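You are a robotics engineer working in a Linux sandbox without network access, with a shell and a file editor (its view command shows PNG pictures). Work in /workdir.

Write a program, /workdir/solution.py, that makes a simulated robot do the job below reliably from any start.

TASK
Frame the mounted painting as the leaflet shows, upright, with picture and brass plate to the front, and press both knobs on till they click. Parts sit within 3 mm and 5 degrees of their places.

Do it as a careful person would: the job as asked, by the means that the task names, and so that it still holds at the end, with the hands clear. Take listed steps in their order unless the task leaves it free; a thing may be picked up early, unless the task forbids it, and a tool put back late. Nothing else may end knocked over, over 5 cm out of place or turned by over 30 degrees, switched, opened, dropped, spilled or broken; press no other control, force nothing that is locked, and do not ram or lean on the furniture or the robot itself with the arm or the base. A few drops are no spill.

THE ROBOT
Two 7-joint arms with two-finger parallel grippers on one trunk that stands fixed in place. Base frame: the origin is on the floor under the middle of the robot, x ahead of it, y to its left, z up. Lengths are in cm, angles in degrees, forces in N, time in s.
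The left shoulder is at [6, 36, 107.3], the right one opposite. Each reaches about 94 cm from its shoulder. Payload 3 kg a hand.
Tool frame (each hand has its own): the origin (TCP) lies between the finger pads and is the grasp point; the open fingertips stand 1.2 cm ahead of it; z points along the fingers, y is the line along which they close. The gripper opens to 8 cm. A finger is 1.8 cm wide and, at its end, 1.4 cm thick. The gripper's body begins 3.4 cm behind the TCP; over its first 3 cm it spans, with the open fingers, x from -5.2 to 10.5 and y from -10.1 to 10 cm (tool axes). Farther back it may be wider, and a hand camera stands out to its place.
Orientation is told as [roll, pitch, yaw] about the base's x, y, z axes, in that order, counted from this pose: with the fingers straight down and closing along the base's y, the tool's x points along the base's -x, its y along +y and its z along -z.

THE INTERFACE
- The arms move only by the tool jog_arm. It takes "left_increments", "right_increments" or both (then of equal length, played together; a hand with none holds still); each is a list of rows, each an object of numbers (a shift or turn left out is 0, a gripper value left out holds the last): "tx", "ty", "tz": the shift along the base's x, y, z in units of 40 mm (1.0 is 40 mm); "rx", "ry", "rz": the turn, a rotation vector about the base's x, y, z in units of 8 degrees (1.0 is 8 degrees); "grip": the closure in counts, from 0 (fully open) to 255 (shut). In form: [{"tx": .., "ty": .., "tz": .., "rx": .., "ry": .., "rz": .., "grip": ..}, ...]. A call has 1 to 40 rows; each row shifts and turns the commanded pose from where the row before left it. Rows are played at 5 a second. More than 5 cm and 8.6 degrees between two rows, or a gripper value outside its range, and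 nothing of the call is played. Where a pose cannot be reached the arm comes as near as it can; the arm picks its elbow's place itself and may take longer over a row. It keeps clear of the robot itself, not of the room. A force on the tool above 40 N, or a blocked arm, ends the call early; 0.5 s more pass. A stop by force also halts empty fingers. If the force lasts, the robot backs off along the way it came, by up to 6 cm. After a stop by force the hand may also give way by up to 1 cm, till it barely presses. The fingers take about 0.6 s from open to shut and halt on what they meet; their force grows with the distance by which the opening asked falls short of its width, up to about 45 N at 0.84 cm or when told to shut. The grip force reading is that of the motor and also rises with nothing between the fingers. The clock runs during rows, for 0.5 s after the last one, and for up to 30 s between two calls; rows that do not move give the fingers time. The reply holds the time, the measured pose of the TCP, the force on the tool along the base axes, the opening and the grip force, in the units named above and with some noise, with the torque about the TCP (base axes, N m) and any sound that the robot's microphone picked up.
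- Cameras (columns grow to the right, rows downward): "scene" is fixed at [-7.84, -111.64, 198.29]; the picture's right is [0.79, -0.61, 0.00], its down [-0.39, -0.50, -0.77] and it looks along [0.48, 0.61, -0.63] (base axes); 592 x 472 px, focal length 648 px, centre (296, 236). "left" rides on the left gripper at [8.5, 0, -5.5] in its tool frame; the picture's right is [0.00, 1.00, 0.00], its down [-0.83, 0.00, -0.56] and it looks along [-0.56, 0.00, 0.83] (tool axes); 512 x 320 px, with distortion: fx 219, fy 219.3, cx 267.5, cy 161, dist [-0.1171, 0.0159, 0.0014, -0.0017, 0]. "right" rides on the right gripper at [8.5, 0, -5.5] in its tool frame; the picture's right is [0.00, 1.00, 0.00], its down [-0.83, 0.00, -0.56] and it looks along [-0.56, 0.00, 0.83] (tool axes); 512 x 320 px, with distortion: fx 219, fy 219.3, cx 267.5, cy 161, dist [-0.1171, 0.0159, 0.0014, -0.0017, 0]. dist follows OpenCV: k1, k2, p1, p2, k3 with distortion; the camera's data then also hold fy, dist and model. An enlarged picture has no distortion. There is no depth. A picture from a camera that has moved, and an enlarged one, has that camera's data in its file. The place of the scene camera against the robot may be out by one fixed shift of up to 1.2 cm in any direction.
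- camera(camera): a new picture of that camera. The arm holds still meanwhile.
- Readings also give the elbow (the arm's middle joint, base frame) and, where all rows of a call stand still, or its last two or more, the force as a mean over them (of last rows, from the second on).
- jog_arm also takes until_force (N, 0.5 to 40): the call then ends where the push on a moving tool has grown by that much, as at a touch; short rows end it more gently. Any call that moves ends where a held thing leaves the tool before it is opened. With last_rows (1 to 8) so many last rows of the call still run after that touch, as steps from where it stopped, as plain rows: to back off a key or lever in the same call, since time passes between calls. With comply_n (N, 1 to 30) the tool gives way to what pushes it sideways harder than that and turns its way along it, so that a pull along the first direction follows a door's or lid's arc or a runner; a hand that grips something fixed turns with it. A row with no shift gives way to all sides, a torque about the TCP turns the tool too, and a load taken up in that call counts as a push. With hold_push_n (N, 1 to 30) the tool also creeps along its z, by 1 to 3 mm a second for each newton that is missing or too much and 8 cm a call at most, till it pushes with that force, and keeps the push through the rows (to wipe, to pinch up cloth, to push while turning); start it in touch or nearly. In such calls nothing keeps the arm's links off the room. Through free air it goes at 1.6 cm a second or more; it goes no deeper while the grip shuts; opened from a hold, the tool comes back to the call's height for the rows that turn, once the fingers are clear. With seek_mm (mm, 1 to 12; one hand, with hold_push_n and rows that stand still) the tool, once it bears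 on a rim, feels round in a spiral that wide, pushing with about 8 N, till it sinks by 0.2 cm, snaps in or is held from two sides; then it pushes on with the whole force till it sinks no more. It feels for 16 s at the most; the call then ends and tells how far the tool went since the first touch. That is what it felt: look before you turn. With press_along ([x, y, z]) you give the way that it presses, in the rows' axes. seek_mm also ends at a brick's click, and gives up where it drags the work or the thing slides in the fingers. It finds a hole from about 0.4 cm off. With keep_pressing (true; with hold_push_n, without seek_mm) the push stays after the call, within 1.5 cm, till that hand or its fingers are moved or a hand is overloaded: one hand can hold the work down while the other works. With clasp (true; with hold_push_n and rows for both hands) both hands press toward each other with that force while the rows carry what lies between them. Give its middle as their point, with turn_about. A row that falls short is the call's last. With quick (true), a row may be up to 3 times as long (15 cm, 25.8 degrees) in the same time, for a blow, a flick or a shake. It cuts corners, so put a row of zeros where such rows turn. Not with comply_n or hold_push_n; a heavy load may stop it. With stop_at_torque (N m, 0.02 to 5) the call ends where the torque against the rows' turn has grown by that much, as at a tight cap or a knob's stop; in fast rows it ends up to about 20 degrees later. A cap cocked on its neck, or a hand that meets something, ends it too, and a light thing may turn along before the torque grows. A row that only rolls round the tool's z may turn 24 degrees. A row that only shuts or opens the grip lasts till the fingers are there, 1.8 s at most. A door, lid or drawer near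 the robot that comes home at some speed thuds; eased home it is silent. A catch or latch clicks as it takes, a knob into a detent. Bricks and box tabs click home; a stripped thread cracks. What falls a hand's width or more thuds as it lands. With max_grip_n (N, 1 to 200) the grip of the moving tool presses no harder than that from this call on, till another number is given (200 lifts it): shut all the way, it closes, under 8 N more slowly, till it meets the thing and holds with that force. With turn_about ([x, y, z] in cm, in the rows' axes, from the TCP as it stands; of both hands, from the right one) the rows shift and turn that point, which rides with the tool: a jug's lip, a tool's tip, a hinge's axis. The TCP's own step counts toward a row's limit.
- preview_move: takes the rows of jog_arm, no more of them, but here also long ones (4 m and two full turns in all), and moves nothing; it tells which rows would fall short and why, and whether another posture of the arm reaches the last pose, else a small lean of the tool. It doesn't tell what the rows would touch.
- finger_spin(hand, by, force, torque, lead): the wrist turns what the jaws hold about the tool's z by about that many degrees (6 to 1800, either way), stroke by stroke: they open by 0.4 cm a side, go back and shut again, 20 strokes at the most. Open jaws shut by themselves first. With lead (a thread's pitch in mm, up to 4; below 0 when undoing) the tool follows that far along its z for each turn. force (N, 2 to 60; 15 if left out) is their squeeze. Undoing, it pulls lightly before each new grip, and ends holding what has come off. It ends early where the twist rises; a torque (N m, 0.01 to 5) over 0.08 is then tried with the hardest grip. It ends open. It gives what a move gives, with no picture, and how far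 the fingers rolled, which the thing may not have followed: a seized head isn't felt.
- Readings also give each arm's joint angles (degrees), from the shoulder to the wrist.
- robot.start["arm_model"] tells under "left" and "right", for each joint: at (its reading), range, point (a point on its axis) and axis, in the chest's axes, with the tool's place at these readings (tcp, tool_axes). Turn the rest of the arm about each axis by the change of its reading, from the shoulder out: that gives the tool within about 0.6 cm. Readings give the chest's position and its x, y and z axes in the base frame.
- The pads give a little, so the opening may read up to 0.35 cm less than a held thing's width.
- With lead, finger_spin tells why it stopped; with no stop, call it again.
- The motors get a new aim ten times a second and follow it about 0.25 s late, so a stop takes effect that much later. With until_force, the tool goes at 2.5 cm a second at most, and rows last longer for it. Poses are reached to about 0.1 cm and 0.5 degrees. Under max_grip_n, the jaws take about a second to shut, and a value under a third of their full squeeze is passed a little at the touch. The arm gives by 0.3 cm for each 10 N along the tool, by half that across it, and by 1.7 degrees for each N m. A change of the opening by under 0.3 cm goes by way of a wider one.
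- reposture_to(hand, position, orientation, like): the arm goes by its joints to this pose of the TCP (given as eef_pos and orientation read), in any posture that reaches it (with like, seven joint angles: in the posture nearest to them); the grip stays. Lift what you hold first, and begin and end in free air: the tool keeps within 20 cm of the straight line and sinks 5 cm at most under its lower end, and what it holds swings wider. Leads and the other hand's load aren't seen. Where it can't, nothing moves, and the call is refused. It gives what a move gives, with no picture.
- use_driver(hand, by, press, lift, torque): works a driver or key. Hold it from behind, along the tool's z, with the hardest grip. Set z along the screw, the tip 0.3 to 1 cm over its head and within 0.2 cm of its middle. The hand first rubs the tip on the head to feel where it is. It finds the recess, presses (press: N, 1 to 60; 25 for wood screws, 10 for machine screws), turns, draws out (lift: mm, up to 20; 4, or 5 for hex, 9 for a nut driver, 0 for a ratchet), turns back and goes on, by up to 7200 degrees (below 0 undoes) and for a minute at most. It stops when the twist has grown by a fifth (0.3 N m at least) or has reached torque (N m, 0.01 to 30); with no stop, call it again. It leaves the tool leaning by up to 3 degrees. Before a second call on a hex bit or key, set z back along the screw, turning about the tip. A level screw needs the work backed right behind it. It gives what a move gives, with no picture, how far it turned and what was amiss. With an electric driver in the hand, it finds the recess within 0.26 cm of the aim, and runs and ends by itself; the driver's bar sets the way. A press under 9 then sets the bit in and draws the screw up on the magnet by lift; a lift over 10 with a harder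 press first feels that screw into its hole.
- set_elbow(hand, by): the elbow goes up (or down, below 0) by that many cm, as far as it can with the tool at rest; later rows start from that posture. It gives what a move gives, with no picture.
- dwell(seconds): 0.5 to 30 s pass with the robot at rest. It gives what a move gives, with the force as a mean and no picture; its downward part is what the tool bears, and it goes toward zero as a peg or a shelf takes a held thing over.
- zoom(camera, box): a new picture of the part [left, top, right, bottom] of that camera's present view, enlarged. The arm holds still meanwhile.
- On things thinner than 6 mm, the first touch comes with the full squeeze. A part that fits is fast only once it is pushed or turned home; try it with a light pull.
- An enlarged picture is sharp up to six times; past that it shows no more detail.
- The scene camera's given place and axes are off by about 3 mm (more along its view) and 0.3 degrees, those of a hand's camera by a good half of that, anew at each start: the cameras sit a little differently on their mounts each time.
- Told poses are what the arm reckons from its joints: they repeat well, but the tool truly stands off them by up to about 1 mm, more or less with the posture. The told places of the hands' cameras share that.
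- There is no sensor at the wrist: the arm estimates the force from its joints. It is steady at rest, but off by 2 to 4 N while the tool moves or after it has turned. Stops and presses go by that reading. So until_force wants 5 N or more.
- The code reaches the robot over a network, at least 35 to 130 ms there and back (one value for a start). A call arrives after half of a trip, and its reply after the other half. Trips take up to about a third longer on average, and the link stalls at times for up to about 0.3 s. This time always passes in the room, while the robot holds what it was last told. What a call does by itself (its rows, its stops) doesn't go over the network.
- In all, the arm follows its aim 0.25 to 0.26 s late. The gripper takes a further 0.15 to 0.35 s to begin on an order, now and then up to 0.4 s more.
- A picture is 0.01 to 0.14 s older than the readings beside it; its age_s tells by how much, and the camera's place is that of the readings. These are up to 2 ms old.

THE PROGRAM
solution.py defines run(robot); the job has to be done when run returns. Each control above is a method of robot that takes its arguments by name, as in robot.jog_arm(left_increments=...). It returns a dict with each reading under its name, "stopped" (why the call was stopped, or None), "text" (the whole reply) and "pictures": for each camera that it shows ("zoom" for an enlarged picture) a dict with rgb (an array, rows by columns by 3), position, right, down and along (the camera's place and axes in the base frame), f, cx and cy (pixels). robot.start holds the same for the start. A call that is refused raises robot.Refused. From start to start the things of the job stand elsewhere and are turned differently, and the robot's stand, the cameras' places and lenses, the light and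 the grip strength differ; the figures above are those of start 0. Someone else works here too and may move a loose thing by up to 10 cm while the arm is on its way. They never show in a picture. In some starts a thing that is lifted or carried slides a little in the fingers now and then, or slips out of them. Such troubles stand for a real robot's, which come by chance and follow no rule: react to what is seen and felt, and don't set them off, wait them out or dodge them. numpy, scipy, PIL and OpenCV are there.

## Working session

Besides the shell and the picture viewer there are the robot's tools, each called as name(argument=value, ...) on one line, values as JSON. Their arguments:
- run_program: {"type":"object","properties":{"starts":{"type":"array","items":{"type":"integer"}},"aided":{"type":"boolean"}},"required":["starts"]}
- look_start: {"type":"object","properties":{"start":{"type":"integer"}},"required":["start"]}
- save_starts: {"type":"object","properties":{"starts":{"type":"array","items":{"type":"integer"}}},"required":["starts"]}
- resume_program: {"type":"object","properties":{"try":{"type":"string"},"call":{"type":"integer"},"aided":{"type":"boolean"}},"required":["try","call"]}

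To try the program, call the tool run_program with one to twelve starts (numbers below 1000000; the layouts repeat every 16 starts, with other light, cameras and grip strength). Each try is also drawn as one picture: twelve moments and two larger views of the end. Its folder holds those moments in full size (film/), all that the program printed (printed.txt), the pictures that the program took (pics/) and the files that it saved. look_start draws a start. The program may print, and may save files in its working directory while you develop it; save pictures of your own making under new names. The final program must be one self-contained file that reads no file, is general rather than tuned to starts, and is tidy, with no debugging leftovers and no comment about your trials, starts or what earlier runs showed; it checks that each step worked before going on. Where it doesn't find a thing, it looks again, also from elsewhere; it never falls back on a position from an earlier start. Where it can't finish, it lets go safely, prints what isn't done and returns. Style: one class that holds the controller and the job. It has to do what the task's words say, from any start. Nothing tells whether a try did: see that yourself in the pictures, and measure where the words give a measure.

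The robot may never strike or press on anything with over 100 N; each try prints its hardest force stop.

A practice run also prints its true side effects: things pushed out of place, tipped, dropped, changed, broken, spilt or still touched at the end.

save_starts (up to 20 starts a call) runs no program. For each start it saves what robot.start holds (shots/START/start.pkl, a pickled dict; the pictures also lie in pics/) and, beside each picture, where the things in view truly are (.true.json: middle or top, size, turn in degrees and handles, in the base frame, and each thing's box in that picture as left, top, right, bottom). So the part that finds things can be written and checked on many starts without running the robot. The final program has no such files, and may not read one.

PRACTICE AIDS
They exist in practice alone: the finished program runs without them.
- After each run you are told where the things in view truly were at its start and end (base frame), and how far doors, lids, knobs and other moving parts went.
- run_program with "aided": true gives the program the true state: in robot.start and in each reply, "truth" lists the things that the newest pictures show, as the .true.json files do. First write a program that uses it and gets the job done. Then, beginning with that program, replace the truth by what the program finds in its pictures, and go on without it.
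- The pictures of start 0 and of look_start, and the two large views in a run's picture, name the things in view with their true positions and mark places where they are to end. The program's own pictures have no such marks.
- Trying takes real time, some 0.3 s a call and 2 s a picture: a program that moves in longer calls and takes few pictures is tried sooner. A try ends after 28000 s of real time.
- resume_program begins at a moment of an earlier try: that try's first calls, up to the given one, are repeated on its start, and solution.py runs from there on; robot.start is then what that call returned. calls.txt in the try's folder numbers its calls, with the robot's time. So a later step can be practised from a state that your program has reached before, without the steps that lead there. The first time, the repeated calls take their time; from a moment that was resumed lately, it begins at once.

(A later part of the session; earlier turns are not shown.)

```bash
cd /workdir/dev; sed -n 1068,1632p ctl.py
```

```text
    def seats(self, part):
        """The places still open for a part, as poses in the plinth's axes."""
        if part.kind in GROOVE_X:
            return [shift(GROOVE_X[part.kind], 0, 0)]
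        if part.kind == "rail":
            return [placed(0, 0, POST_HEIGHT, yaw) for yaw in (0, 180)]
        taken = [other.seat[1, 3] for other in self.all_of(part.kind) if other.seat is not None]
        sides = [y for y in (SOCKET_Y, -SOCKET_Y) if y not in taken]
        if part.kind == "post":
            return [placed(0, y, 0, 180 * (y > 0)) for y in sides]
        return [placed(0, y, POST_HEIGHT + RAIL_HEIGHT, yaw) for y in sides for yaw in range(0, 360, 30)]

    @staticmethod
    def stroke(part, grasp):
        """Heights over its seat at which a part begins to go in, and at which the hand lets it go."""
        if part.kind not in GROOVE_X:
            return {"post": TENON, "rail": DOWEL, "knob": DOWEL - RAIL_HEIGHT}[part.kind], 0.0
        fingertips = corners_of(moved(grasp, finger_boxes(1.5)))[:, 2].min()
        return POST_HEIGHT, max(0.0, SHEET_HEIGHT + 0.35 - fingertips)

    def seating_plans(self, part, hand, grasps):
        """How a hand that holds the part with one of the grasps could put it in its place."""
        options, routes = [], []
        for (grasp, penalty), seat in itertools.product(grasps, self.seats(part)):
            entry, release = self.stroke(part, grasp)
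            tool = seat @ grasp
            if abs(tool[int(part.kind == "knob"), 1]) > 0.8 and tool[2, 2] < -0.85 and release < 4.8:
                askew = abs(tool[:3, 1] @ (-1, -0.27 * SIDE[hand], 0)) * (part.kind == "knob")
                options.append((grasp, seat, penalty + 3 * askew))
                heights = (release, (release + entry) / 2, entry + 3)
                routes.append([self.plinth.pose @ shift(0, 0, height) @ tool for height in heights])
        carried = self.hand_boxes(hand, grasp_width(part.kind, grasps[0][0]) + 1.2, loaded=False)
        found = self.plans(hand, routes, carried, self.obstacles(hand, [part], other_arm=False),
                           [option[2] for option in options], margin=0.05)
        for plan in found:
            plan.grasp, plan.seat, _ = options[plan.index]
        return found

    def fetch(self, part):
        """Gets a part into a hand that can seat it, and returns that hand's plan."""
        kind = part.kind
        proper = {hand: [(plan.grasp, plan.cost) for plan in self.seating_plans(part, hand, seating_grasps(kind))]
                  for hand in HANDS}
        for _ in range(4):
            if part.holder is None:
                passing = leaving_room(kind, side_grasps(kind), seating_grasps(kind)) if part.pose[2, 2] < 0.7 else []
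                plan = self.make_way(part, {
                    hand: proper[hand] + leaving_room(kind, passing, proper[OTHER[hand]])
                    + [(grasp, penalty + 5) for grasp, penalty in passing] for hand in HANDS})
                if plan:
                    self.pick(part, plan)
                else:
                    self.park(part, boxes_of([part]) if part.pose[2, 2] > 0.7 else [])
        for _ in range(4 if part.holder else 0):
            held = [(inverse(part.in_hand), 0.0)]
            found = self.seating_plans(part, part.holder, held)
            if found:
                return found[0]
            grasps = leaving_room(kind, proper[OTHER[part.holder]], held)
            if not grasps:
                grasps = leaving_room(kind, side_grasps(kind), held)
                grasps = leaving_room(kind, grasps, proper[part.holder]) or grasps
            self.hand_over(part, grasps or side_grasps(kind))
        raise RuntimeError(f"no hand can bring the {kind} to its place")

    def sight(self, part, seat, reach=2.7):
        """Measures a part that hangs over its place together with the frame; returns both cameras' views."""
        hand, entry = part.holder, self.stroke(part, inverse(part.in_hand))[0]
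        width, tall = {"post": 3.5, "knob": 2.5}.get(part.kind, 8.5), part.kind not in ("rail", "knob")
        place = self.plinth.pose @ shift(seat[:3, 3] + Z * (entry if part.kind != "post" else 0))
        views = [self.photo(OTHER[hand], apply(place, corners_of([box((-1.6, -width, -4), (1.6, width, 5 + 4 * tall))]))),
                 self.photo(hand, apply(place, corners_of([box((-3, -width, -2), (3, width, 4))])))]
        top = [self.photo(OTHER[hand], apply(part.pose, corners_of([box((-1, -width, 10), (1, width, 20))])))] if tall else []
        if not self.inspect_load(part, views + top, reach):
            raise RuntimeError(f"the {part.kind} can't be made out in the {hand} hand")
        tool, before = self.tool(hand), placed(*self.plinth.pose[:3, 3], yaw_of(self.plinth.pose))
        move_group(self.frame, before @ inverse(self.plinth.pose))
        matches = self.measure(views, [([part], tool, BETWEEN_PADS), (self.frame, before, STANDING)], (ARM_SLACK, 0))
        part.in_hand = squared(inverse(tool) @ part.pose)
        if matches[1][0] < 0.4:
            move_group(self.frame, before @ inverse(self.plinth.pose))
            raise RuntimeError("the frame is not where it was")
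        return views

    def wedged(self, views, limit=0.33):
        """Whether the pictures show a post pushed aside, as it is by a sheet that has missed its groove."""
        posts = self.all_of("post")
        upright = [post.pose for post in posts]
        self.measure(views, [([post], post.pose, IN_SOCKET) for post in posts], reaches=(14, 10, 6, 4, 3))
        leans = [apply(inverse(pose) @ post.pose, POST_HEIGHT * Z)[1] for pose, post in zip(upright, posts)]
        for pose, post in zip(upright, posts):
            post.pose = pose
        return min(leans) < -limit

    def present(self, part):
        """Holds a part over its place in view of the other hand's camera; returns that place."""
        for _ in range(3):
            plan = self.fetch(part)
            hand, helper, width = plan.hand, OTHER[plan.hand], 2 if part.kind in ("post", "knob") else 7
            self.rest(helper)
            self.travel(hand, plan.angles[-1])
            place = self.plinth.pose @ shift(plan.seat[:3, 3] + Z * self.stroke(part, plan.grasp)[0])
            swept = [(middle, half + 1) for angles in plan.angles for middle, half in self.whole_arm(hand, angles, 2)]
            toward, top = place[:3, :3] @ (-1, 0.2 * SIDE[helper], 0.6), 7
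            if part.kind == "knob":
                gap = self.tool(hand)[:3, 0]
                toward, top = gap * np.sign(gap @ (-1, 0.5 * SIDE[helper], 0)) + 0.3 * Z, 4
            points = corners_of([box((-1, -width, -2), (1, width, top))])
            if part.kind in GROOVE_X:
                points = np.r_[points, rectangle(0, width, 0, SHEET_HEIGHT + 1)[1:3], rectangle(0, width, 0, -4)[1:3]]
            self.look_at(helper, apply(place, points), toward, 26, 16, [part] + self.frame, swept)
            self.sight(part, plan.seat)
            if distance(inverse(part.in_hand), plan.grasp)[1] < 6:
                return plan.seat
        raise RuntimeError(f"the {part.kind} keeps turning in the fingers")

    def height_over(self, part, seat):
        return (inverse(self.plinth.pose @ seat) @ part.pose)[2, 3]

    def over(self, part, seat, height, aside=(0.0, 0.0), tilt=0.0):
        """The tool's pose that holds a part at a height over its entry; a tilt lifts one of a sheet's corners."""
        entry = self.stroke(part, inverse(part.in_hand))[0]
        tilting = about(seat[:3, 3] + np.sign(tilt) * SHEET_WIDTH / 2 * Y, turn(X, -tilt))
        return self.plinth.pose @ shift(*aside, entry + height) @ tilting @ seat @ inverse(part.in_hand)

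    def depth(self, part, seat):
        """How far the highest corner of a part's foot has gone in."""
        middle, half = SHAPES[part.kind].boxes[0]
        foot = apply(inverse(self.plinth.pose @ seat) @ part.pose, rectangle(*half[:2], 0, 0))
        return self.stroke(part, inverse(part.in_hand))[0] - foot[:, 2].max()

    def close_in(self, part, seat):
        """Brings a part just over its entry and measures it there."""
        hand = part.holder
        for _ in range(3):
            if self.depth(part, seat) < -1.5:
                self.glide(hand, self.over(part, seat, -self.depth(part, seat)), step=1.0)
            if self.glide(hand, self.over(part, seat, 0.7), step=0.5, hold=1, until_force=8)["stopped"]:
                self.nudge(hand, 3 * Z)
                self.sight(part, seat)
                continue
            self.sight(part, seat)
            if abs(self.depth(part, seat) + 0.7) < 0.4:
                return
            self.nudge(hand, Z)
        raise RuntimeError(f"the {part.kind} can't be brought over its place")

    def try_entry(self, part, seat, aside):
        """Lowers a part a little way into its place, and tells whether it went in.

        A sheet goes in with one corner, slides to the floor of that groove, and is then set straight.
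        """
        hand, is_sheet = part.holder, part.kind in GROOVE_X
        side = SIDE[hand] * is_sheet
        tip = np.array([0, side * SHEET_WIDTH / 2, -TENON * (part.kind == "post")])
        self.settle(hand, self.over(part, seat, 0.6, aside - (0, 0.25 * side), 3.5 * side), apply(part.in_hand, tip))
        lowest = self.depth(part, seat) + SHEET_WIDTH * np.sin(np.radians(3.5)) * is_sheet
        stopped = self.nudge(hand, (lowest - (0.5 if is_sheet else 0.65)) * Z, step=0.1, until_force=6)["stopped"]
        if is_sheet and not stopped:
            way = ((-0.5, 0.17, 3.5), (-0.5, 0.17, 0), (-0.9, 0.1, 0))
            stopped = self.glide(hand, *[self.over(part, seat, height, (aside[0], y * side), tilt * side)
                                         for height, y, tilt in way], step=0.2, until_force=8)["stopped"]
        if part.kind not in ("post", "knob") and self.depth(part, seat) > 0.3 and self.wedged(self.sight(part, seat, 0.3)):
            return False
        return self.depth(part, seat) > (0.45 if stopped else 0.3)

    def start_in(self, part, seat):
        """Feels for the entry in a widening spiral, looking again in between."""
        compact = part.kind in ("post", "knob")
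        for k in range(16 if compact else 8):
            if k % 4 == 0 or not compact:
                self.close_in(part, seat)
            if self.try_entry(part, seat, 0.045 * np.sqrt(k) * np.array([np.cos(2.4 * k), np.sin(2.4 * k)])):
                return
            self.nudge(part.holder, (0.8 if compact else 2.0) * Z)
        raise RuntimeError(f"the {part.kind} won't go in")

    def push_home(self, part, seat):
        """Lowers a sheet as far as the fingers can go with it; presses any other part into its place."""
        hand, force = part.holder, PUSH.get(part.kind)
        if force:
            self.nudge(hand, -(self.height_over(part, seat) + 0.5 + 0.03 * force) * Z, step=0.15, until_force=force)
            return
        for _ in range(4):
            entry, release = self.stroke(part, inverse(part.in_hand))
            way = [self.over(part, seat, height) for height in (-self.depth(part, seat), release - entry)]
            self.glide(hand, *way, step=0.5, until_force=9)
            if self.wedged([self.photo(OTHER[hand], corners_of(boxes_of(self.all_of("post"))))], 0.55):
                break
            if self.height_over(part, seat) < release + 1.0:
                return
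            self.nudge(hand, 0.3 * Z)
            self.sight(part, seat, 0.3)
            if self.depth(part, seat) < 0.1:
                break
        raise RuntimeError(f"the {part.kind} jams in its grooves")

    def install(self, part):
        """Fetches a part, lines it up over its place, lowers it home and checks that it sits there."""
        seat = self.present(part)
        hand, self.clicked = part.holder, False
        try:
            self.start_in(part, seat)
            self.push_home(part, seat)
        except RuntimeError:
            if part.holder:
                self.nudge(hand, max(self.depth(part, seat) + 3, 0) * Z, step=0.8)
            if part.holder or self.depth(part, seat) < 0.3:
                raise
        self.let_go(hand, 1.2)
        self.variety = 0.0
        part.seat, self.parts = seat, self.but([part]) + [part]
        self.confirm(part, hand)

    def confirm(self, part, hand):
        """Makes sure that a part is in its seat, pressing it down if it isn't home yet."""
        quality, height = self.check_seat(part, HANDS)
        if quality < 0.6:
            self.rest(hand)
            self.look_at(OTHER[hand], corners_of(boxes_of([part])), (-0.7, 0.5 * SIDE[OTHER[hand]], 1), 26, 20, self.frame)
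            quality, height = self.check_seat(part, [OTHER[hand]])
        if quality < 0.6:
            self.parts = self.but([part])
            raise RuntimeError(f"the {part.kind} is not in its place")
        part.pose = self.plinth.pose @ shift(0, 0, height) @ part.seat
        part.home = height < 0.25 and (self.clicked or part.kind != "knob")
        if not part.home:
            self.press(part)

    def check_seat(self, part, hands):
        """How well the cameras, from where they are, show a part over its seat, and how high it stands there."""
        part.pose = self.plinth.pose @ part.seat
        views = [self.photo(hand, corners_of(boxes_of([part])), 3.0) for hand in hands]
        self.measure(views, [([other for other in self.frame if other is not part], self.plinth.pose, STANDING)], ARM_SLACK)
        part.pose = self.plinth.pose @ part.seat
        lifts = np.array([shift(0, 0, z) for z in np.arange(0, self.stroke(part, np.eye(4))[0], 0.1)])
        return self.best_fit(part, views, lifts, part.pose, SEATED, 3), self.height_over(part, part.seat)

    def press(self, part):
        """Presses with shut fingers on the top of a part that stands in its seat but isn't home."""
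        top = corners_of(SHAPES[part.kind].boxes)[:, 2].max()
        presses = [self.plinth.pose @ shift(part.seat[:3, 3]) @ top_grasp(top + 1.2, yaw) for yaw in range(0, 360, 90)]
        height = max(self.height_over(part, part.seat), 4.8 * (part.kind in GROOVE_X))
        routes = [[shift(0, 0, z) @ press for z in (0.3, height + 3)] for press in presses]
        found = [plan for hand in HANDS for plan in self.plans(
            hand, routes, self.hand_boxes(hand, 0), self.obstacles(hand, [part], other_arm=False), margin=0.05)]
        if not found:
            raise RuntimeError(f"no hand can press on the {part.kind}")
        plan = min(found, key=lambda plan: plan.cost)
        hand, force = plan.hand, PUSH.get(part.kind, 10) + 4
        self.rest(OTHER[hand])
        self.set_opening(hand, 0)
        self.travel(hand, plan.angles[-1])
        self.clicked = False
        self.nudge(hand, -(height + 3.5 + 0.03 * force) * Z, step=0.2, until_force=force)
        self.nudge(hand, Z)
        self.nudge(hand, -1.6 * Z, step=0.15, until_force=6)
        height = self.tool(hand)[2, 3] - presses[plan.index][2, 3]
< truncated lines 260-302 >
... front: picture and plate have to show, and the knobs to be down."""
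        self.rest("left")
        points = corners_of(boxes_of(self.frame))
        self.look_at("right", points, self.plinth.pose[:3, :3] @ (-1, -0.25, 0.5), 26, 16, self.frame)
        views, painting = [self.photo("right", points)], self.all_of("painting")[0]
        shown = {"picture": max(self.shares(views, "paint", painting.pose, WINDOW), default=0) > 0.03,
                 "brass plate": max(self.shares(views, "brass", self.plinth.pose, PLATE), default=0) > 0.2}
        self.faults = [f"the {thing} doesn't show at the front" for thing in shown if not shown[thing]]
        for knob in self.all_of("knob"):
            self.clicked = True
            self.confirm(knob, "left")

    def attempt(self, step, *arguments):
        """Runs a step and tells whether it worked. When a trouble comes again, other plans are favoured."""
        try:
            step(*arguments)
            return True
        except (RuntimeError, self.robot.Refused) as trouble:
            self.report(trouble)
            self.variety, self.trouble = (self.variety + 1.5) * (str(trouble) == self.trouble), str(trouble)
            return False

    def run(self):
        for hand in HANDS:
            self.attempt(self.calibrate, hand)
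        setbacks, fewest = 0, len(self.undone())
        while setbacks < SETBACKS and not self.attempt(self.work):
            setbacks, fewest = (setbacks + 1) * (len(self.undone()) >= fewest), min(fewest, len(self.undone()))
        for step in (self.park, self.park, self.lay_down):
            for part in self.held():
                self.attempt(step, part)
        for hand in HANDS * 2:
            self.attempt(self.rest, hand)
        faults = [f"the {kind} is not in its place" for kind in self.undone()] + self.faults
        print(f"Not done: {'; '.join(faults)}." if faults else "The painting is framed.")

    def report(self, trouble):
        print(f"Setback: {trouble}.")

    def mask(self, view, what="table"):
        """1 where the picture shows the bare table top (or brass, or brown board), 0 elsewhere."""
        green, yellow = np.moveaxis(view.tint - self.table_tint[view.camera], -1, 0)
        if what == "brass":
            return np.float32((yellow > 0.3) & (yellow > -1.3 * green))
        if what == "brown":
            return np.float32(green < -0.36)
        if what == "paint":
            return np.float32((green > 0.1) | (yellow < -0.45) | (yellow > 0.4))
        green = green + 0.4 * np.minimum(yellow, 0) - 0.4 * np.maximum(yellow - 0.25, 0)
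        return np.float32(np.clip((green + 0.15) / 0.07, 0, 1) * (view.rgb[..., 0] < 243))

    def shares(self, views, what, pose, points):
        """For each view that faces a part's front (-x), the share of its points that show a colour."""
        points, found = apply(pose, points).reshape(-1, 3), []
        for view in views:
            values, shown = look_up(view, self.mask(view, what), points)
            if shown.mean() > 0.5 and unit(points.mean(0) - view.pose[:3, 3]) @ pose[:3, 0] > 0.25:
                found.append(float(values[shown].mean()))
        return found

    def colour_share(self, views, what, points):
        """The share of the points that show a colour, in the views that have them in the picture."""
        looks = [look_up(view, self.mask(view, what), points) for view in views]
        return float(np.median([values[shown].mean() for values, shown in looks if shown.mean() > 0.5] or [0]))

    def map_table(self, views):
        """Finds the table's colour and edges; returns a plan of it and how covered its cells are."""
        middle = lattice(shift(75, -12, self.table_high[2]), (18, 50, 0), 1.0).reshape(-1, 3)
        for hand in {view.camera for view in views} - set(self.table_tint):
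            tints = [look_up(view, view.tint, middle) for view in views if view.camera == hand]
            self.table_tint[hand] = np.median(np.concatenate([tint[shown] for tint, shown in tints]), 0)
        plan = lattice(shift(82, -15, self.table_high[2] + 0.9), (34, 68, 0), CELL)[:, :, 0]
        looks = [look_up(view, self.mask(view), plan) for view in views]
        count = sum(shown.astype(int) for _, shown in looks)
        bare = np.minimum(sum(values * shown for values, shown in looks) / np.clip(count / 3, 1, 1.5), 1)
        xs, ys = plan[bare.mean(1) > 0.3, 0, 0], plan[0, bare.mean(0) > 0.3, 1]
        if not self.parts:
            self.table_low[:2], self.table_high[1] = (xs[0] - 1.3, ys[0] - 1.3), ys[-1] + 1.3
        on_table = ((plan[..., :2] > self.table_low[:2] + 1.3) & (plan[..., :2] < self.table_high[:2] - 1.3)).all(-1)
        covered = (1 - bare) * on_table * (count > 0)
        return plan, np.float32(covered)

    def unexplained(self, views, plan, covered, known):
        """The covered cells that the pictures show and that none of the known parts accounts for."""
        covered, cells = covered.copy(), covered > 0.1
        witnesses = sum(look_up(view, view.tint, plan[cells])[1]
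                        & ~hidden(view.pose[:3, 3], plan[cells], boxes_of(known) + view.robot, 0.3) for view in views)
        covered[cells] *= witnesses >= min(2, len(views))
        return covered

    def clutter(self, views, border=0.5, height=4.5):
        """Boxes on the patches of the table that something unknown covers."""
        plan, covered = self.map_table(views)
        patches = np.uint8(self.unexplained(views, plan, covered, self.parts) > 0.6)
        patches = cv2.morphologyEx(patches, cv2.MORPH_OPEN, np.ones((5, 5)))
        outlines = cv2.findContours(patches, cv2.RETR_EXTERNAL, cv2.CHAIN_APPROX_SIMPLE)[0]
        rectangles = [cv2.minAreaRect(np.float32(plan[line[:, 0, 1], line[:, 0, 0], :2])) for line in outlines]
        return [(placed(*middle, self.table_high[2], yaw), np.r_[np.array(size) / 2 + border, height])
                for middle, size, yaw in rectangles]

    def locate(self, part, views, plan, covered, propped=False):
        """Lays a part where it best explains the covered cells; returns how well it fits there."""
        group, results = self.group_of(part), [(0.0, part.pose)]
        covered = self.unexplained(views, plan, covered, [other for other in self.but(group) if other.kind != "pane"])
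        if part.kind == "knob":
            for spot in self.knob_spots(views, plan, covered):
                part.pose = shift(spot)
                results.append((self.match_knob(part, views, 1.0), part.pose))
                if results[-1][0] > 0.9:
                    break
        else:
            yaws = range(-45, 46, 2) if part.kind == "leaflet" else range(-90, 90, 3)
            trials = [(*footprint(plan, covered, size, yaws), rest) for rest, size in resting_poses(part.kind)]
            for score, spot, rest in trials:
                if score > (-1.3 if propped else max(-0.7, max(trial[0] for trial in trials) - 0.15)):
                    move_group(group, shift(0, 0, self.table_high[2]) @ spot @ rest @ inverse(part.pose))
                    results.append((self.match_propped(part, views) if propped else self.match(part, views, 1.0, 3), part.pose))
        quality, pose = max(results, key=lambda result: result[0])
        move_group(group, pose @ inverse(part.pose))
        return quality

    def knob_spots(self, views, plan, covered):
        """Where a knob may be: at small covered patches of the table, or where brass shows on top of another part."""
        for _ in range(6):
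            score, spot = footprint(plan, covered, np.array([1.5, 1.5]), [0])
            covered = covered * (np.linalg.norm(plan[..., :2] - spot[:2, 3], axis=-1) > 2.5)
            if score > -0.7:
                yield spot[:3, 3]
        spots = self.ground(plan)
        raised, brass = spots[..., 2] > self.table_high[2], np.zeros(covered.shape)
        points, witnesses = spots[raised] + KNOB_HEIGHT / 2 * Z, 0
        for view in views:
            values, shown = look_up(view, self.mask(view, "brass"), points)
            shown &= ~hidden(view.pose[:3, 3], points, boxes_of(self.parts) + view.robot, 0.1)
            brass[raised] += values * shown
            witnesses += shown
        brass[raised] /= np.maximum(witnesses, 2)
        score = cv2.blur(brass, (5, 5)) - cv2.blur(brass, (17, 17))
        for _ in range(3):
            spot = spots.reshape(-1, 3)[score.argmax()]
            if score.max() > 0.25:
                yield spot
            score *= np.linalg.norm(spots - spot, axis=-1) > 2.5

    def find_one(self, kinds, views, plan, covered):
        """Adds the missing part of one of the kinds that the pictures show best; tells whether there was one."""
        trials = []
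        for propped in (False, True):
            for kind in kinds:
                if len(self.all_of(kind)) < KIT[kind] and (kind in BARS or not propped):
                    part = new_part(kind, np.eye(4))
                    trials.append((self.locate(part, views, plan, covered, propped) - 0.05 * propped, part))
            quality, part = max(trials, key=lambda trial: trial[0], default=(0, None))
            if quality > 0.6:
                break
        if quality <= (0.2 if "knob" in kinds else 0):
            return False
        self.parts.append(part)
        if part.kind == "plinth" and max(self.shares(views, "brass", part.pose, PLATE), default=0) < 0.2:
            part.pose = part.pose @ turn(Z, 180)
        return True

    def name_sheet(self, pose, views):
        """How unlike each of the four sheets the one at this pose looks."""
        def both_sides(what, points):
            return self.shares(views, what, pose, points) + self.shares(views, what, pose @ turn(Z, 180), points) or [0.5]

        clear, edge = (min(0.7 * np.percentile(both_sides("table", points), [50, 100]).sum(), 1) for points in (WINDOW, BORDER))
        brown = np.median(both_sides("brown", WINDOW))
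        return {"board": clear + edge + 1 - brown, "painting": clear + edge + brown,
                "mount": 1 - clear + edge, "pane": 2 - clear - edge}

    def stock_blocks(self, views):
        """Tells from the pictures which of the missing sheets stands in which block."""
        trials = []
        for block in [part for part in self.loose() if part.kind == "block"]:
            if any(not self.all_of(kind) for kind in GROOVE_X):
                sheet = new_part("pane", block.pose @ shift(0, 0, SLOT_FLOOR))
                sheet.block = block
                self.match(sheet, views, 0.75, 4.5)
                if self.measure(views, [([sheet], sheet.pose, IN_SLOT)])[0][0] > 0.5:
                    trials += [(cost, kind, sheet) for kind, cost in self.name_sheet(sheet.pose, views).items()]
        for cost, kind, sheet in sorted(trials, key=lambda trial: trial[0]):
            if cost < 1.0 and not self.all_of(kind) and not any(part is sheet for part in self.parts):
                sheet.kind = kind
                self.parts.append(sheet)
                if sheet.pose[:3, 0] @ self.facing.get(kind, X) < 0:
                    sheet.pose = sheet.pose @ turn(Z, 180)
                if kind == "painting" and max(self.shares(views, "paint", sheet.pose, WINDOW), default=1) < 0.03:
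                    sheet.pose = sheet.pose @ turn(Z, 180)

    def read_table(self, views):
        """Checks the known parts against the pictures, and looks for those that are missing."""
        plan, covered = self.map_table(views)
        self.facing.update({sheet.kind: sheet.pose[:3, 0] for sheet in self.all_of(*GROOVE_X)})
        for part in self.loose():
            before, group = part.pose, self.group_of(part)
            quality = self.match(part, views, 0.5, 0)
            if part.kind == "plinth" and quality < 0.45:
                if self.locate(part, views, plan, covered) < quality + 0.15:
                    move_group(group, before @ inverse(part.pose))
            elif self.held():
                move_group(group, before @ inverse(part.pose))
            elif quality < (0.75 if part.kind in BARS else 0.3):
                self.parts = self.but(group)
        if self.held():
            return
        for kinds in (["leaflet"], ["plinth"], ["block"], BARS, ["knob"]):
            if "knob" in kinds:
                self.measure(views, [self.body(part) for part in self.loose()], ARM_SLACK)
            while self.find_one(kinds, views, plan, covered):
                pass
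            if "block" in kinds:
                self.stock_blocks(views)
        for part in self.loose():
            if self.match(part, views, 0, 0) < 0.55 and not any(member.home for member in self.group_of(part)):
                self.parts = self.but(self.group_of(part))

    def loose(self):
        """One part of each group that stands on the table by itself."""
        return [part for part in self.parts if part.holder is None and part.seat is None
                and not any(other.block is part for other in self.parts)]

    def survey(self):
        """Looks over the whole table from several sides, and again from elsewhere if something is missing."""
        for spread in (0, 6, 9):
            views = self.survey_views(spread)
            self.read_table(views)
            if self.held() or len(self.parts) == sum(KIT.values()) + len(GROOVE_X):
                return
        upright = len(self.all_of("block")) < KIT["block"]
        self.unknown = self.clutter(views, 2.5, SHEET_HEIGHT + 1) if upright else self.clutter(views)

    def survey_views(self, spread=0):
        views, free = [], [hand for hand in HANDS if self.load(hand) is None]
        for hand in free if self.parts else ():
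            self.rest(hand)
        self.unknown = [box((53, -90, 70), (130, 50, 99)), box((95, -90, 70), (130, 50, 110))]
        try:
            for hand in free:
                for eye, middle in SURVEY[hand]:
                    patch = corners_of([box((54, middle - 30, 75), (100, middle + 30, 75.1))])
                    toward = eye - patch.mean(0) + self.random.uniform(-spread, spread, 3) * [1, 2, 0]
                    self.look_at(hand, patch, toward, np.linalg.norm(toward), 6)
                    views.append(self.photo(hand, patch, 3))
                self.rest(hand)
        finally:
            self.unknown = []
        return views


ORDER = ("post", "board", "painting", "mount", "pane", "rail", "knob")
SETBACKS = 12
KIT = {"leaflet": 1, "plinth": 1, "block": 4, "rail": 1, "post": 2, "knob": 2}
WINDOW = lattice(shift(0, 0, 10), (0, 3, 4.5), 0.3)
BORDER = np.concatenate([lattice(shift(0, y, 11), (0, 0, 5), 0.3) for y in (-5.6, 5.6)])
GROOVED_FACE = lattice(shift(0, 1.1, 13), (1.25, 0, 4), 0.05)[:, 0, ::5]
PLATE = lattice(shift(-4, 0, -1.2), (0, 2, 0.3), 0.25)
SURVEY = {"left": [((72, 0, 122), -2), ((66, 30, 120), 8), ((48, 14, 116), 4)],
          "right": [((52, -22, 118), -24), ((74, -26, 122), -28), ((64, -62, 118), -42)]}


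def run(robot):
    Framer(robot).run()
```

```bash
cd /workdir/dev; sed -n 1326,1370p ctl.py; sed -n 445,630p ctl.py
```

```text
        height = self.tool(hand)[2, 3] - presses[plan.index][2, 3]
        self.nudge(hand, 4 * Z)
        part.pose, part.home = self.plinth.pose @ shift(0, 0, max(height, 0)) @ part.seat, height < 0.3
        if not part.home:
            raise RuntimeError(f"the {part.kind} won't go home")

    def undone(self):
        """The parts that are not home yet, in the leaflet's order."""
        return [kind for kind in ORDER for _ in range(KIT.get(kind, 1) - sum(part.home for part in self.all_of(kind)))]

    def take_stock(self):
        """Finds the parts, puts down what isn't needed yet, and lifts off what lies on something else."""
        self.survey()
        if not self.all_of("plinth"):
            raise RuntimeError("the plinth is nowhere to be seen")
        if self.plinth.home and np.greater(distance(self.plinth.pose, self.site), (6, 12)).any():
            self.plinth.home = False
        if not self.plinth.home:
            self.site = self.workplace()
        for part in self.held():
            if part.kind != self.undone()[0] or not self.plinth.home:
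                self.park(part)
        for part in sorted(self.loose(), key=lambda part: not is_propped(part)):
            if part.kind in ("plinth", *PUSH) and not (part.examined or part.home or self.held()):
                self.examine(part)
            if is_propped(part) and not self.held():
                self.park(part, boxes_of([part]))
                raise RuntimeError(f"the {part.kind} lay on something")

    def work(self):
        self.take_stock()
        if (len(self.frame) == 1 or not self.plinth.home) and not self.held():
            self.place_plinth()
        while self.undone():
            kind = self.undone()[0]
            waiting = [part for part in self.all_of(kind) if not part.home]
            if not waiting:
                raise RuntimeError(f"the {kind} is nowhere to be seen")
            part = max(waiting, key=lambda part: (part.seat is not None, part.holder is not None, part.pose[1, 3]))
            (self.install if part.seat is None else self.press)(part)
        self.look_over()

    def look_over(self):
        """Looks at the finished frame from the front: picture and plate have to show, and the knobs to be down."""
        self.rest("left")
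    def measure(self, views, bodies, view_slack=0.0, **options):
        return fit(views, bodies, self.but([part for body in bodies for part in body[0]]), view_slack, **options)

    def group_of(self, part):
        """The parts that stand or lie together with this one."""
        if part.kind == "plinth":
            return [part] + [other for other in self.parts if other.seat is not None]
        return [part] + ([part.block] if part.block else [])

    def body(self, part):
        """A part on the table as a body for fitting."""
        if part.block:
            return self.group_of(part), part.pose, IN_SLOT
        fallen = part.kind == "knob" and part.pose[2, 2] < 0.9
        return self.group_of(part), shift(middle_of(part)), FALLEN if fallen else PROPPED if is_propped(part) else ON_TABLE

    def misfit(self, group, views):
        """The area by which the outline of a group on the table differs from what the pictures show."""
        middle, half = boxes_of([group[0].block or group[0]])[0]
        reach = np.linalg.norm(half) + 2
        spots = lattice(shift(*middle[:2, 3], self.table_high[2]), (reach, reach, 0), 0.4).reshape(-1, 3)
        outside = (np.abs(apply(inverse(middle), spots + 0.6 * Z)) - half).max(1)
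        on_table = ((spots[:, :2] > self.table_low[:2] + 2.2) & (spots[:, :2] < self.table_high[:2] - 2.2)).all(1)
        inner, around = spots[outside < -0.35] + 0.6 * Z, spots[(outside < 1.6) & on_table]
        if not len(inner) or not len(around):
            return 0.0
        wrong = []
        for view in views:
            bare = self.mask(view)
            missing, inside = look_up(view, bare, inner)
            if inside.mean() > 0.3:
                inside &= ~hidden(view.pose[:3, 3], inner, boxes_of(self.all_of(*GROOVE_X)), 0.15)
                clear, shown = look_up(view, bare, around)
                shown &= ~hidden(view.pose[:3, 3], around, boxes_of(self.but(group) + group) + view.robot, 0.45)
                wrong.append(0.16 * (missing[inside].sum() + (1 - clear[shown]).sum()))
        return float(np.median(wrong)) if wrong else 99.0

    def match(self, part, views, reach=1.5, swing=9):
        """Fits a part on the table to the pictures; returns how well it fits, from 0 to 1."""
        group, spot = self.group_of(part), shift(middle_of(part))
        motions = plane_motions(spot, reach, 0.25, swing, 1.5)
        move_group(group, likely_motions(views, group, self.but(group), motions, 0.15)[0])
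        share, count = self.measure([copy.copy(view) for view in views], [self.body(part)], ARM_SLACK * (len(views) > 1))[0]
        return share * min(1, count / 20) / (1 + (self.misfit(group, views) / 1.5) ** 2)

    def match_propped(self, bar, views):
        """Like match, for a post or the rail that may lie with one end, or both, on something else."""
        flat, along, trials = bar.pose, unit(length_of(bar) * [1, 1, 0]), []
        foot = np.r_[middle_of(bar)[:2], self.table_high[2]]
        lifts = [about(foot - 9 * end * along, turn(np.cross(end * along, Z), pitch))
                 for end in (1, -1) for pitch in (5, 11, 18, 26)]
        for lift in lifts + [shift(0, 0, PLINTH_HEIGHT)]:
            bar.pose = lift @ flat
            trials.append((self.match(bar, views, 2.0, 6), bar.pose))
        bar.pose = max(trials, key=lambda trial: trial[0])[1]
        return self.match(bar, views, 0.5, 1.5)

    def ground(self, points):
        """The points moved up or down onto the table, or onto the flat part that lies there."""
        points = np.array(points)
        points[..., 2] = self.table_high[2]
        for part in self.all_of("plinth", "block", "rail"):
            if part.holder is None and not is_propped(part):
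                middle, half = boxes_of([part])[0]
                over = (np.abs(apply(inverse(middle), points * [1, 1, 0] + middle[2, 3] * Z)) < half).all(-1)
                points[..., 2] = np.maximum(points[..., 2], over * (middle[2, 3] + np.abs(middle[2, :3]) @ half))
        return points

    def match_knob(self, knob, views, reach):
        """Like match, for a knob that may stand, lie on its side or rest on its head."""
        spot, trials = shift(self.ground(middle_of(knob))), []
        for (rest, _), step in zip(resting_poses("knob"), (360, 30, 40, 90)):
            for yaw in range(0, 360, step):
                knob.pose = spot @ turn(Z, yaw) @ rest
                move_group([knob], likely_motions(views, [knob], self.but([knob]), plane_motions(spot, reach, 0.2, 0, 1), 0.15)[0])
                share, count = self.measure(views, [self.body(knob)])[0]
                quality = share * min(1, count / 15) / (1 + self.misfit([knob], views) ** 2)
                quality *= min(1, 2 * self.colour_share(views, "brass", lattice(shift(middle_of(knob)), [0.4] * 3, 0.2)))
                trials.append((quality * (1.07 if rest[2, 2] > 0.5 else 1), knob.pose))
                if quality > 0.9 and rest[2, 2] > 0.5:
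                    return quality
        quality, knob.pose = max(trials, key=lambda trial: trial[0])
        return quality

    def refind(self, part, views, reach=1.5):
        """Updates where a part on the table is; raises if the pictures don't show it near there."""
        before = part.pose
        if (self.match_knob if part.kind == "knob" else self.match)(part, views, reach) < 0.4:
            move_group(self.group_of(part), before @ inverse(part.pose))
            part.examined = False
            raise RuntimeError(f"the {part.kind} is not where it was")

    def examine(self, part):
        """Looks closely from two sides at a newly found part, to tell on which of its sides it rests."""
        hand, points = "left" if middle_of(part)[1] > -6 else "right", corners_of(boxes_of([part]))
        self.rest(OTHER[hand])
        views = []
        for side in (1, -1):
            self.look_at(hand, points, (-0.4, 0.6 * side, 1), 19 if part.kind == "knob" else 26, 16, [part])
            views.append(self.photo(hand, points, 3.0))
        if part.kind in BARS:
            self.match_sides(part, views)
        self.refind(part, views)
        part.examined = True

    def match_sides(self, bar, views):
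        """Tries a post or the rail on each of its sides and either way round, and keeps what fits best."""
        along, trials = length_of(bar), [(self.match(bar, views) - 0.1, bar.pose)]
        heading = np.degrees(np.arctan2(along[1], along[0])) + 90 * (bar.kind == "rail")
        spot = placed(*middle_of(bar)[:2], self.table_high[2], heading)
        for match in (self.match, self.match_propped):
            for rest, _ in resting_poses(bar.kind):
                bar.pose = spot @ rest
                trials.append((match(bar, views) - 0.1 * is_propped(bar), bar.pose))
            quality, bar.pose = max(trials, key=lambda trial: trial[0])
            if quality > 0.8:
                break

    def still_there(self, part, hand):
        """Whether a hand's camera, from where it is, shows a part's edges where they should be."""
        group, before = self.group_of(part), part.pose
        share, count = self.measure([self.photo(hand, corners_of(boxes_of(group)), 1.5)], [self.body(part)])[0]
        move_group(group, before @ inverse(part.pose))
        return share > 0.45 or count < 15

    def calibrate(self, hand):
        """Finds how a hand's camera really sits, from where it shows the open fingers' pads."""
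        self.set_opening(hand, 8)
        for _ in range(2):
            tool = self.tool(hand)
            pads = new_part("open pads", tool)
            view = self.photo(hand, apply(tool, SHAPES[pads.kind].edges[:, :3]), 1.4)
            view.robot = []
            shifts = np.array([shift(*step) for step in itertools.product(np.arange(-0.7, 0.75, 0.1), repeat=3)])
            move_group([pads], likely_motions([view], [pads], [], shifts, 0.08)[0])
            if self.measure([view], [([pads], view.pose, np.array([0.3, 0.3, 0.3, 0, 0, 0.1]))])[0][0] > 0.75:
                self.mount[hand] = inverse(pads.pose) @ view.pose
                return
            self.nudge(hand, 8 * Z + 8 * SIDE[hand] * Y)

    def best_fit(self, part, views, motions, frame, slack, count=8):
        """Fits a part from where it is and from the likeliest of the motions, and keeps the best fit."""
        start, trials = part.pose, []
        for motion in [np.eye(4)] + likely_motions(views, [part], self.but([part]), motions, 0.15, count):
            part.pose = motion @ start
            share, points = self.measure(views, [([part], frame, slack)])[0]
            trials.append((share * min(1, points / 15) + (0 if trials else 0.08), part.pose))
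        quality, part.pose = max(trials, key=lambda trial: trial[0])
        return quality

    def inspect_load(self, part, views, reach=2.7):
        """Measures how a held part sits between the fingers; a post is also tried end for end."""
        tool = self.tool(part.holder)
        part.pose = tool @ inverse(pinched(part.kind, inverse(part.in_hand)))
        motions = plane_motions(tool @ turn(X, 90), min(reach, 0.9) if part.kind == "knob" else reach, 0.3, 24, 1.0)
        reversed_pose = about(middle_of(part), turn(tool[:3, 1], 180)) @ part.pose
        quality = self.best_fit(part, views, motions, tool, BETWEEN_PADS)
        if part.kind == "post" and abs(part.pose[:3, 2] @ tool[:3, 2]) < 0.9:
            fitted, part.pose = part.pose, reversed_pose
            other = self.best_fit(part, views, motions, tool, BETWEEN_PADS)
            quality, part.pose = (other, part.pose) if other > max(quality + 0.1, 0.75) else (quality, fitted)
        if quality > 0.45:
            part.in_hand = squared(inverse(tool) @ part.pose)
        part.pose = tool @ part.in_hand
        return quality > 0.45

    def ribbing(self, post, hand):
        """How strongly the side of a post that faces a hand's camera is striped like its grooves."""
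        side = np.sign(apply(inverse(post.pose), (self.tool(hand) @ self.mount[hand])[:3, 3])[1])
        face = apply(post.pose, GROOVED_FACE * [1, side, 1])
        view = self.photo(hand, face.reshape(-1, 3))
        pixels = project(view, face)
        covered = hidden(view.pose[:3, 3], face.reshape(-1, 3), view.robot, 0.3).reshape(face.shape[:2])
        shown = (in_picture(view, pixels) & ~covered).all(0)
        if shown.sum() < 5:
            raise RuntimeError("the post's side can't be seen")
        across = GROOVED_FACE[:, 0, 0]
        profile = np.log(sample(view.rgb.sum(-1).astype(np.float32) + 20, pixels)[:, shown]).mean(1)
        profile = (profile - np.polyval(np.polyfit(across, profile, 2), across)) * np.hanning(len(across))
        return side, 4 * abs((profile * np.exp(2j * np.pi * across / 0.66)).mean())

    def find_grooves(self, post, hand):
        side, strength = self.ribbing(post, hand)
        if (strength > 0.08) != (side > 0):
            post.pose, post.in_hand = post.pose @ turn(Z, 180), post.in_hand @ turn(Z, 180)
```

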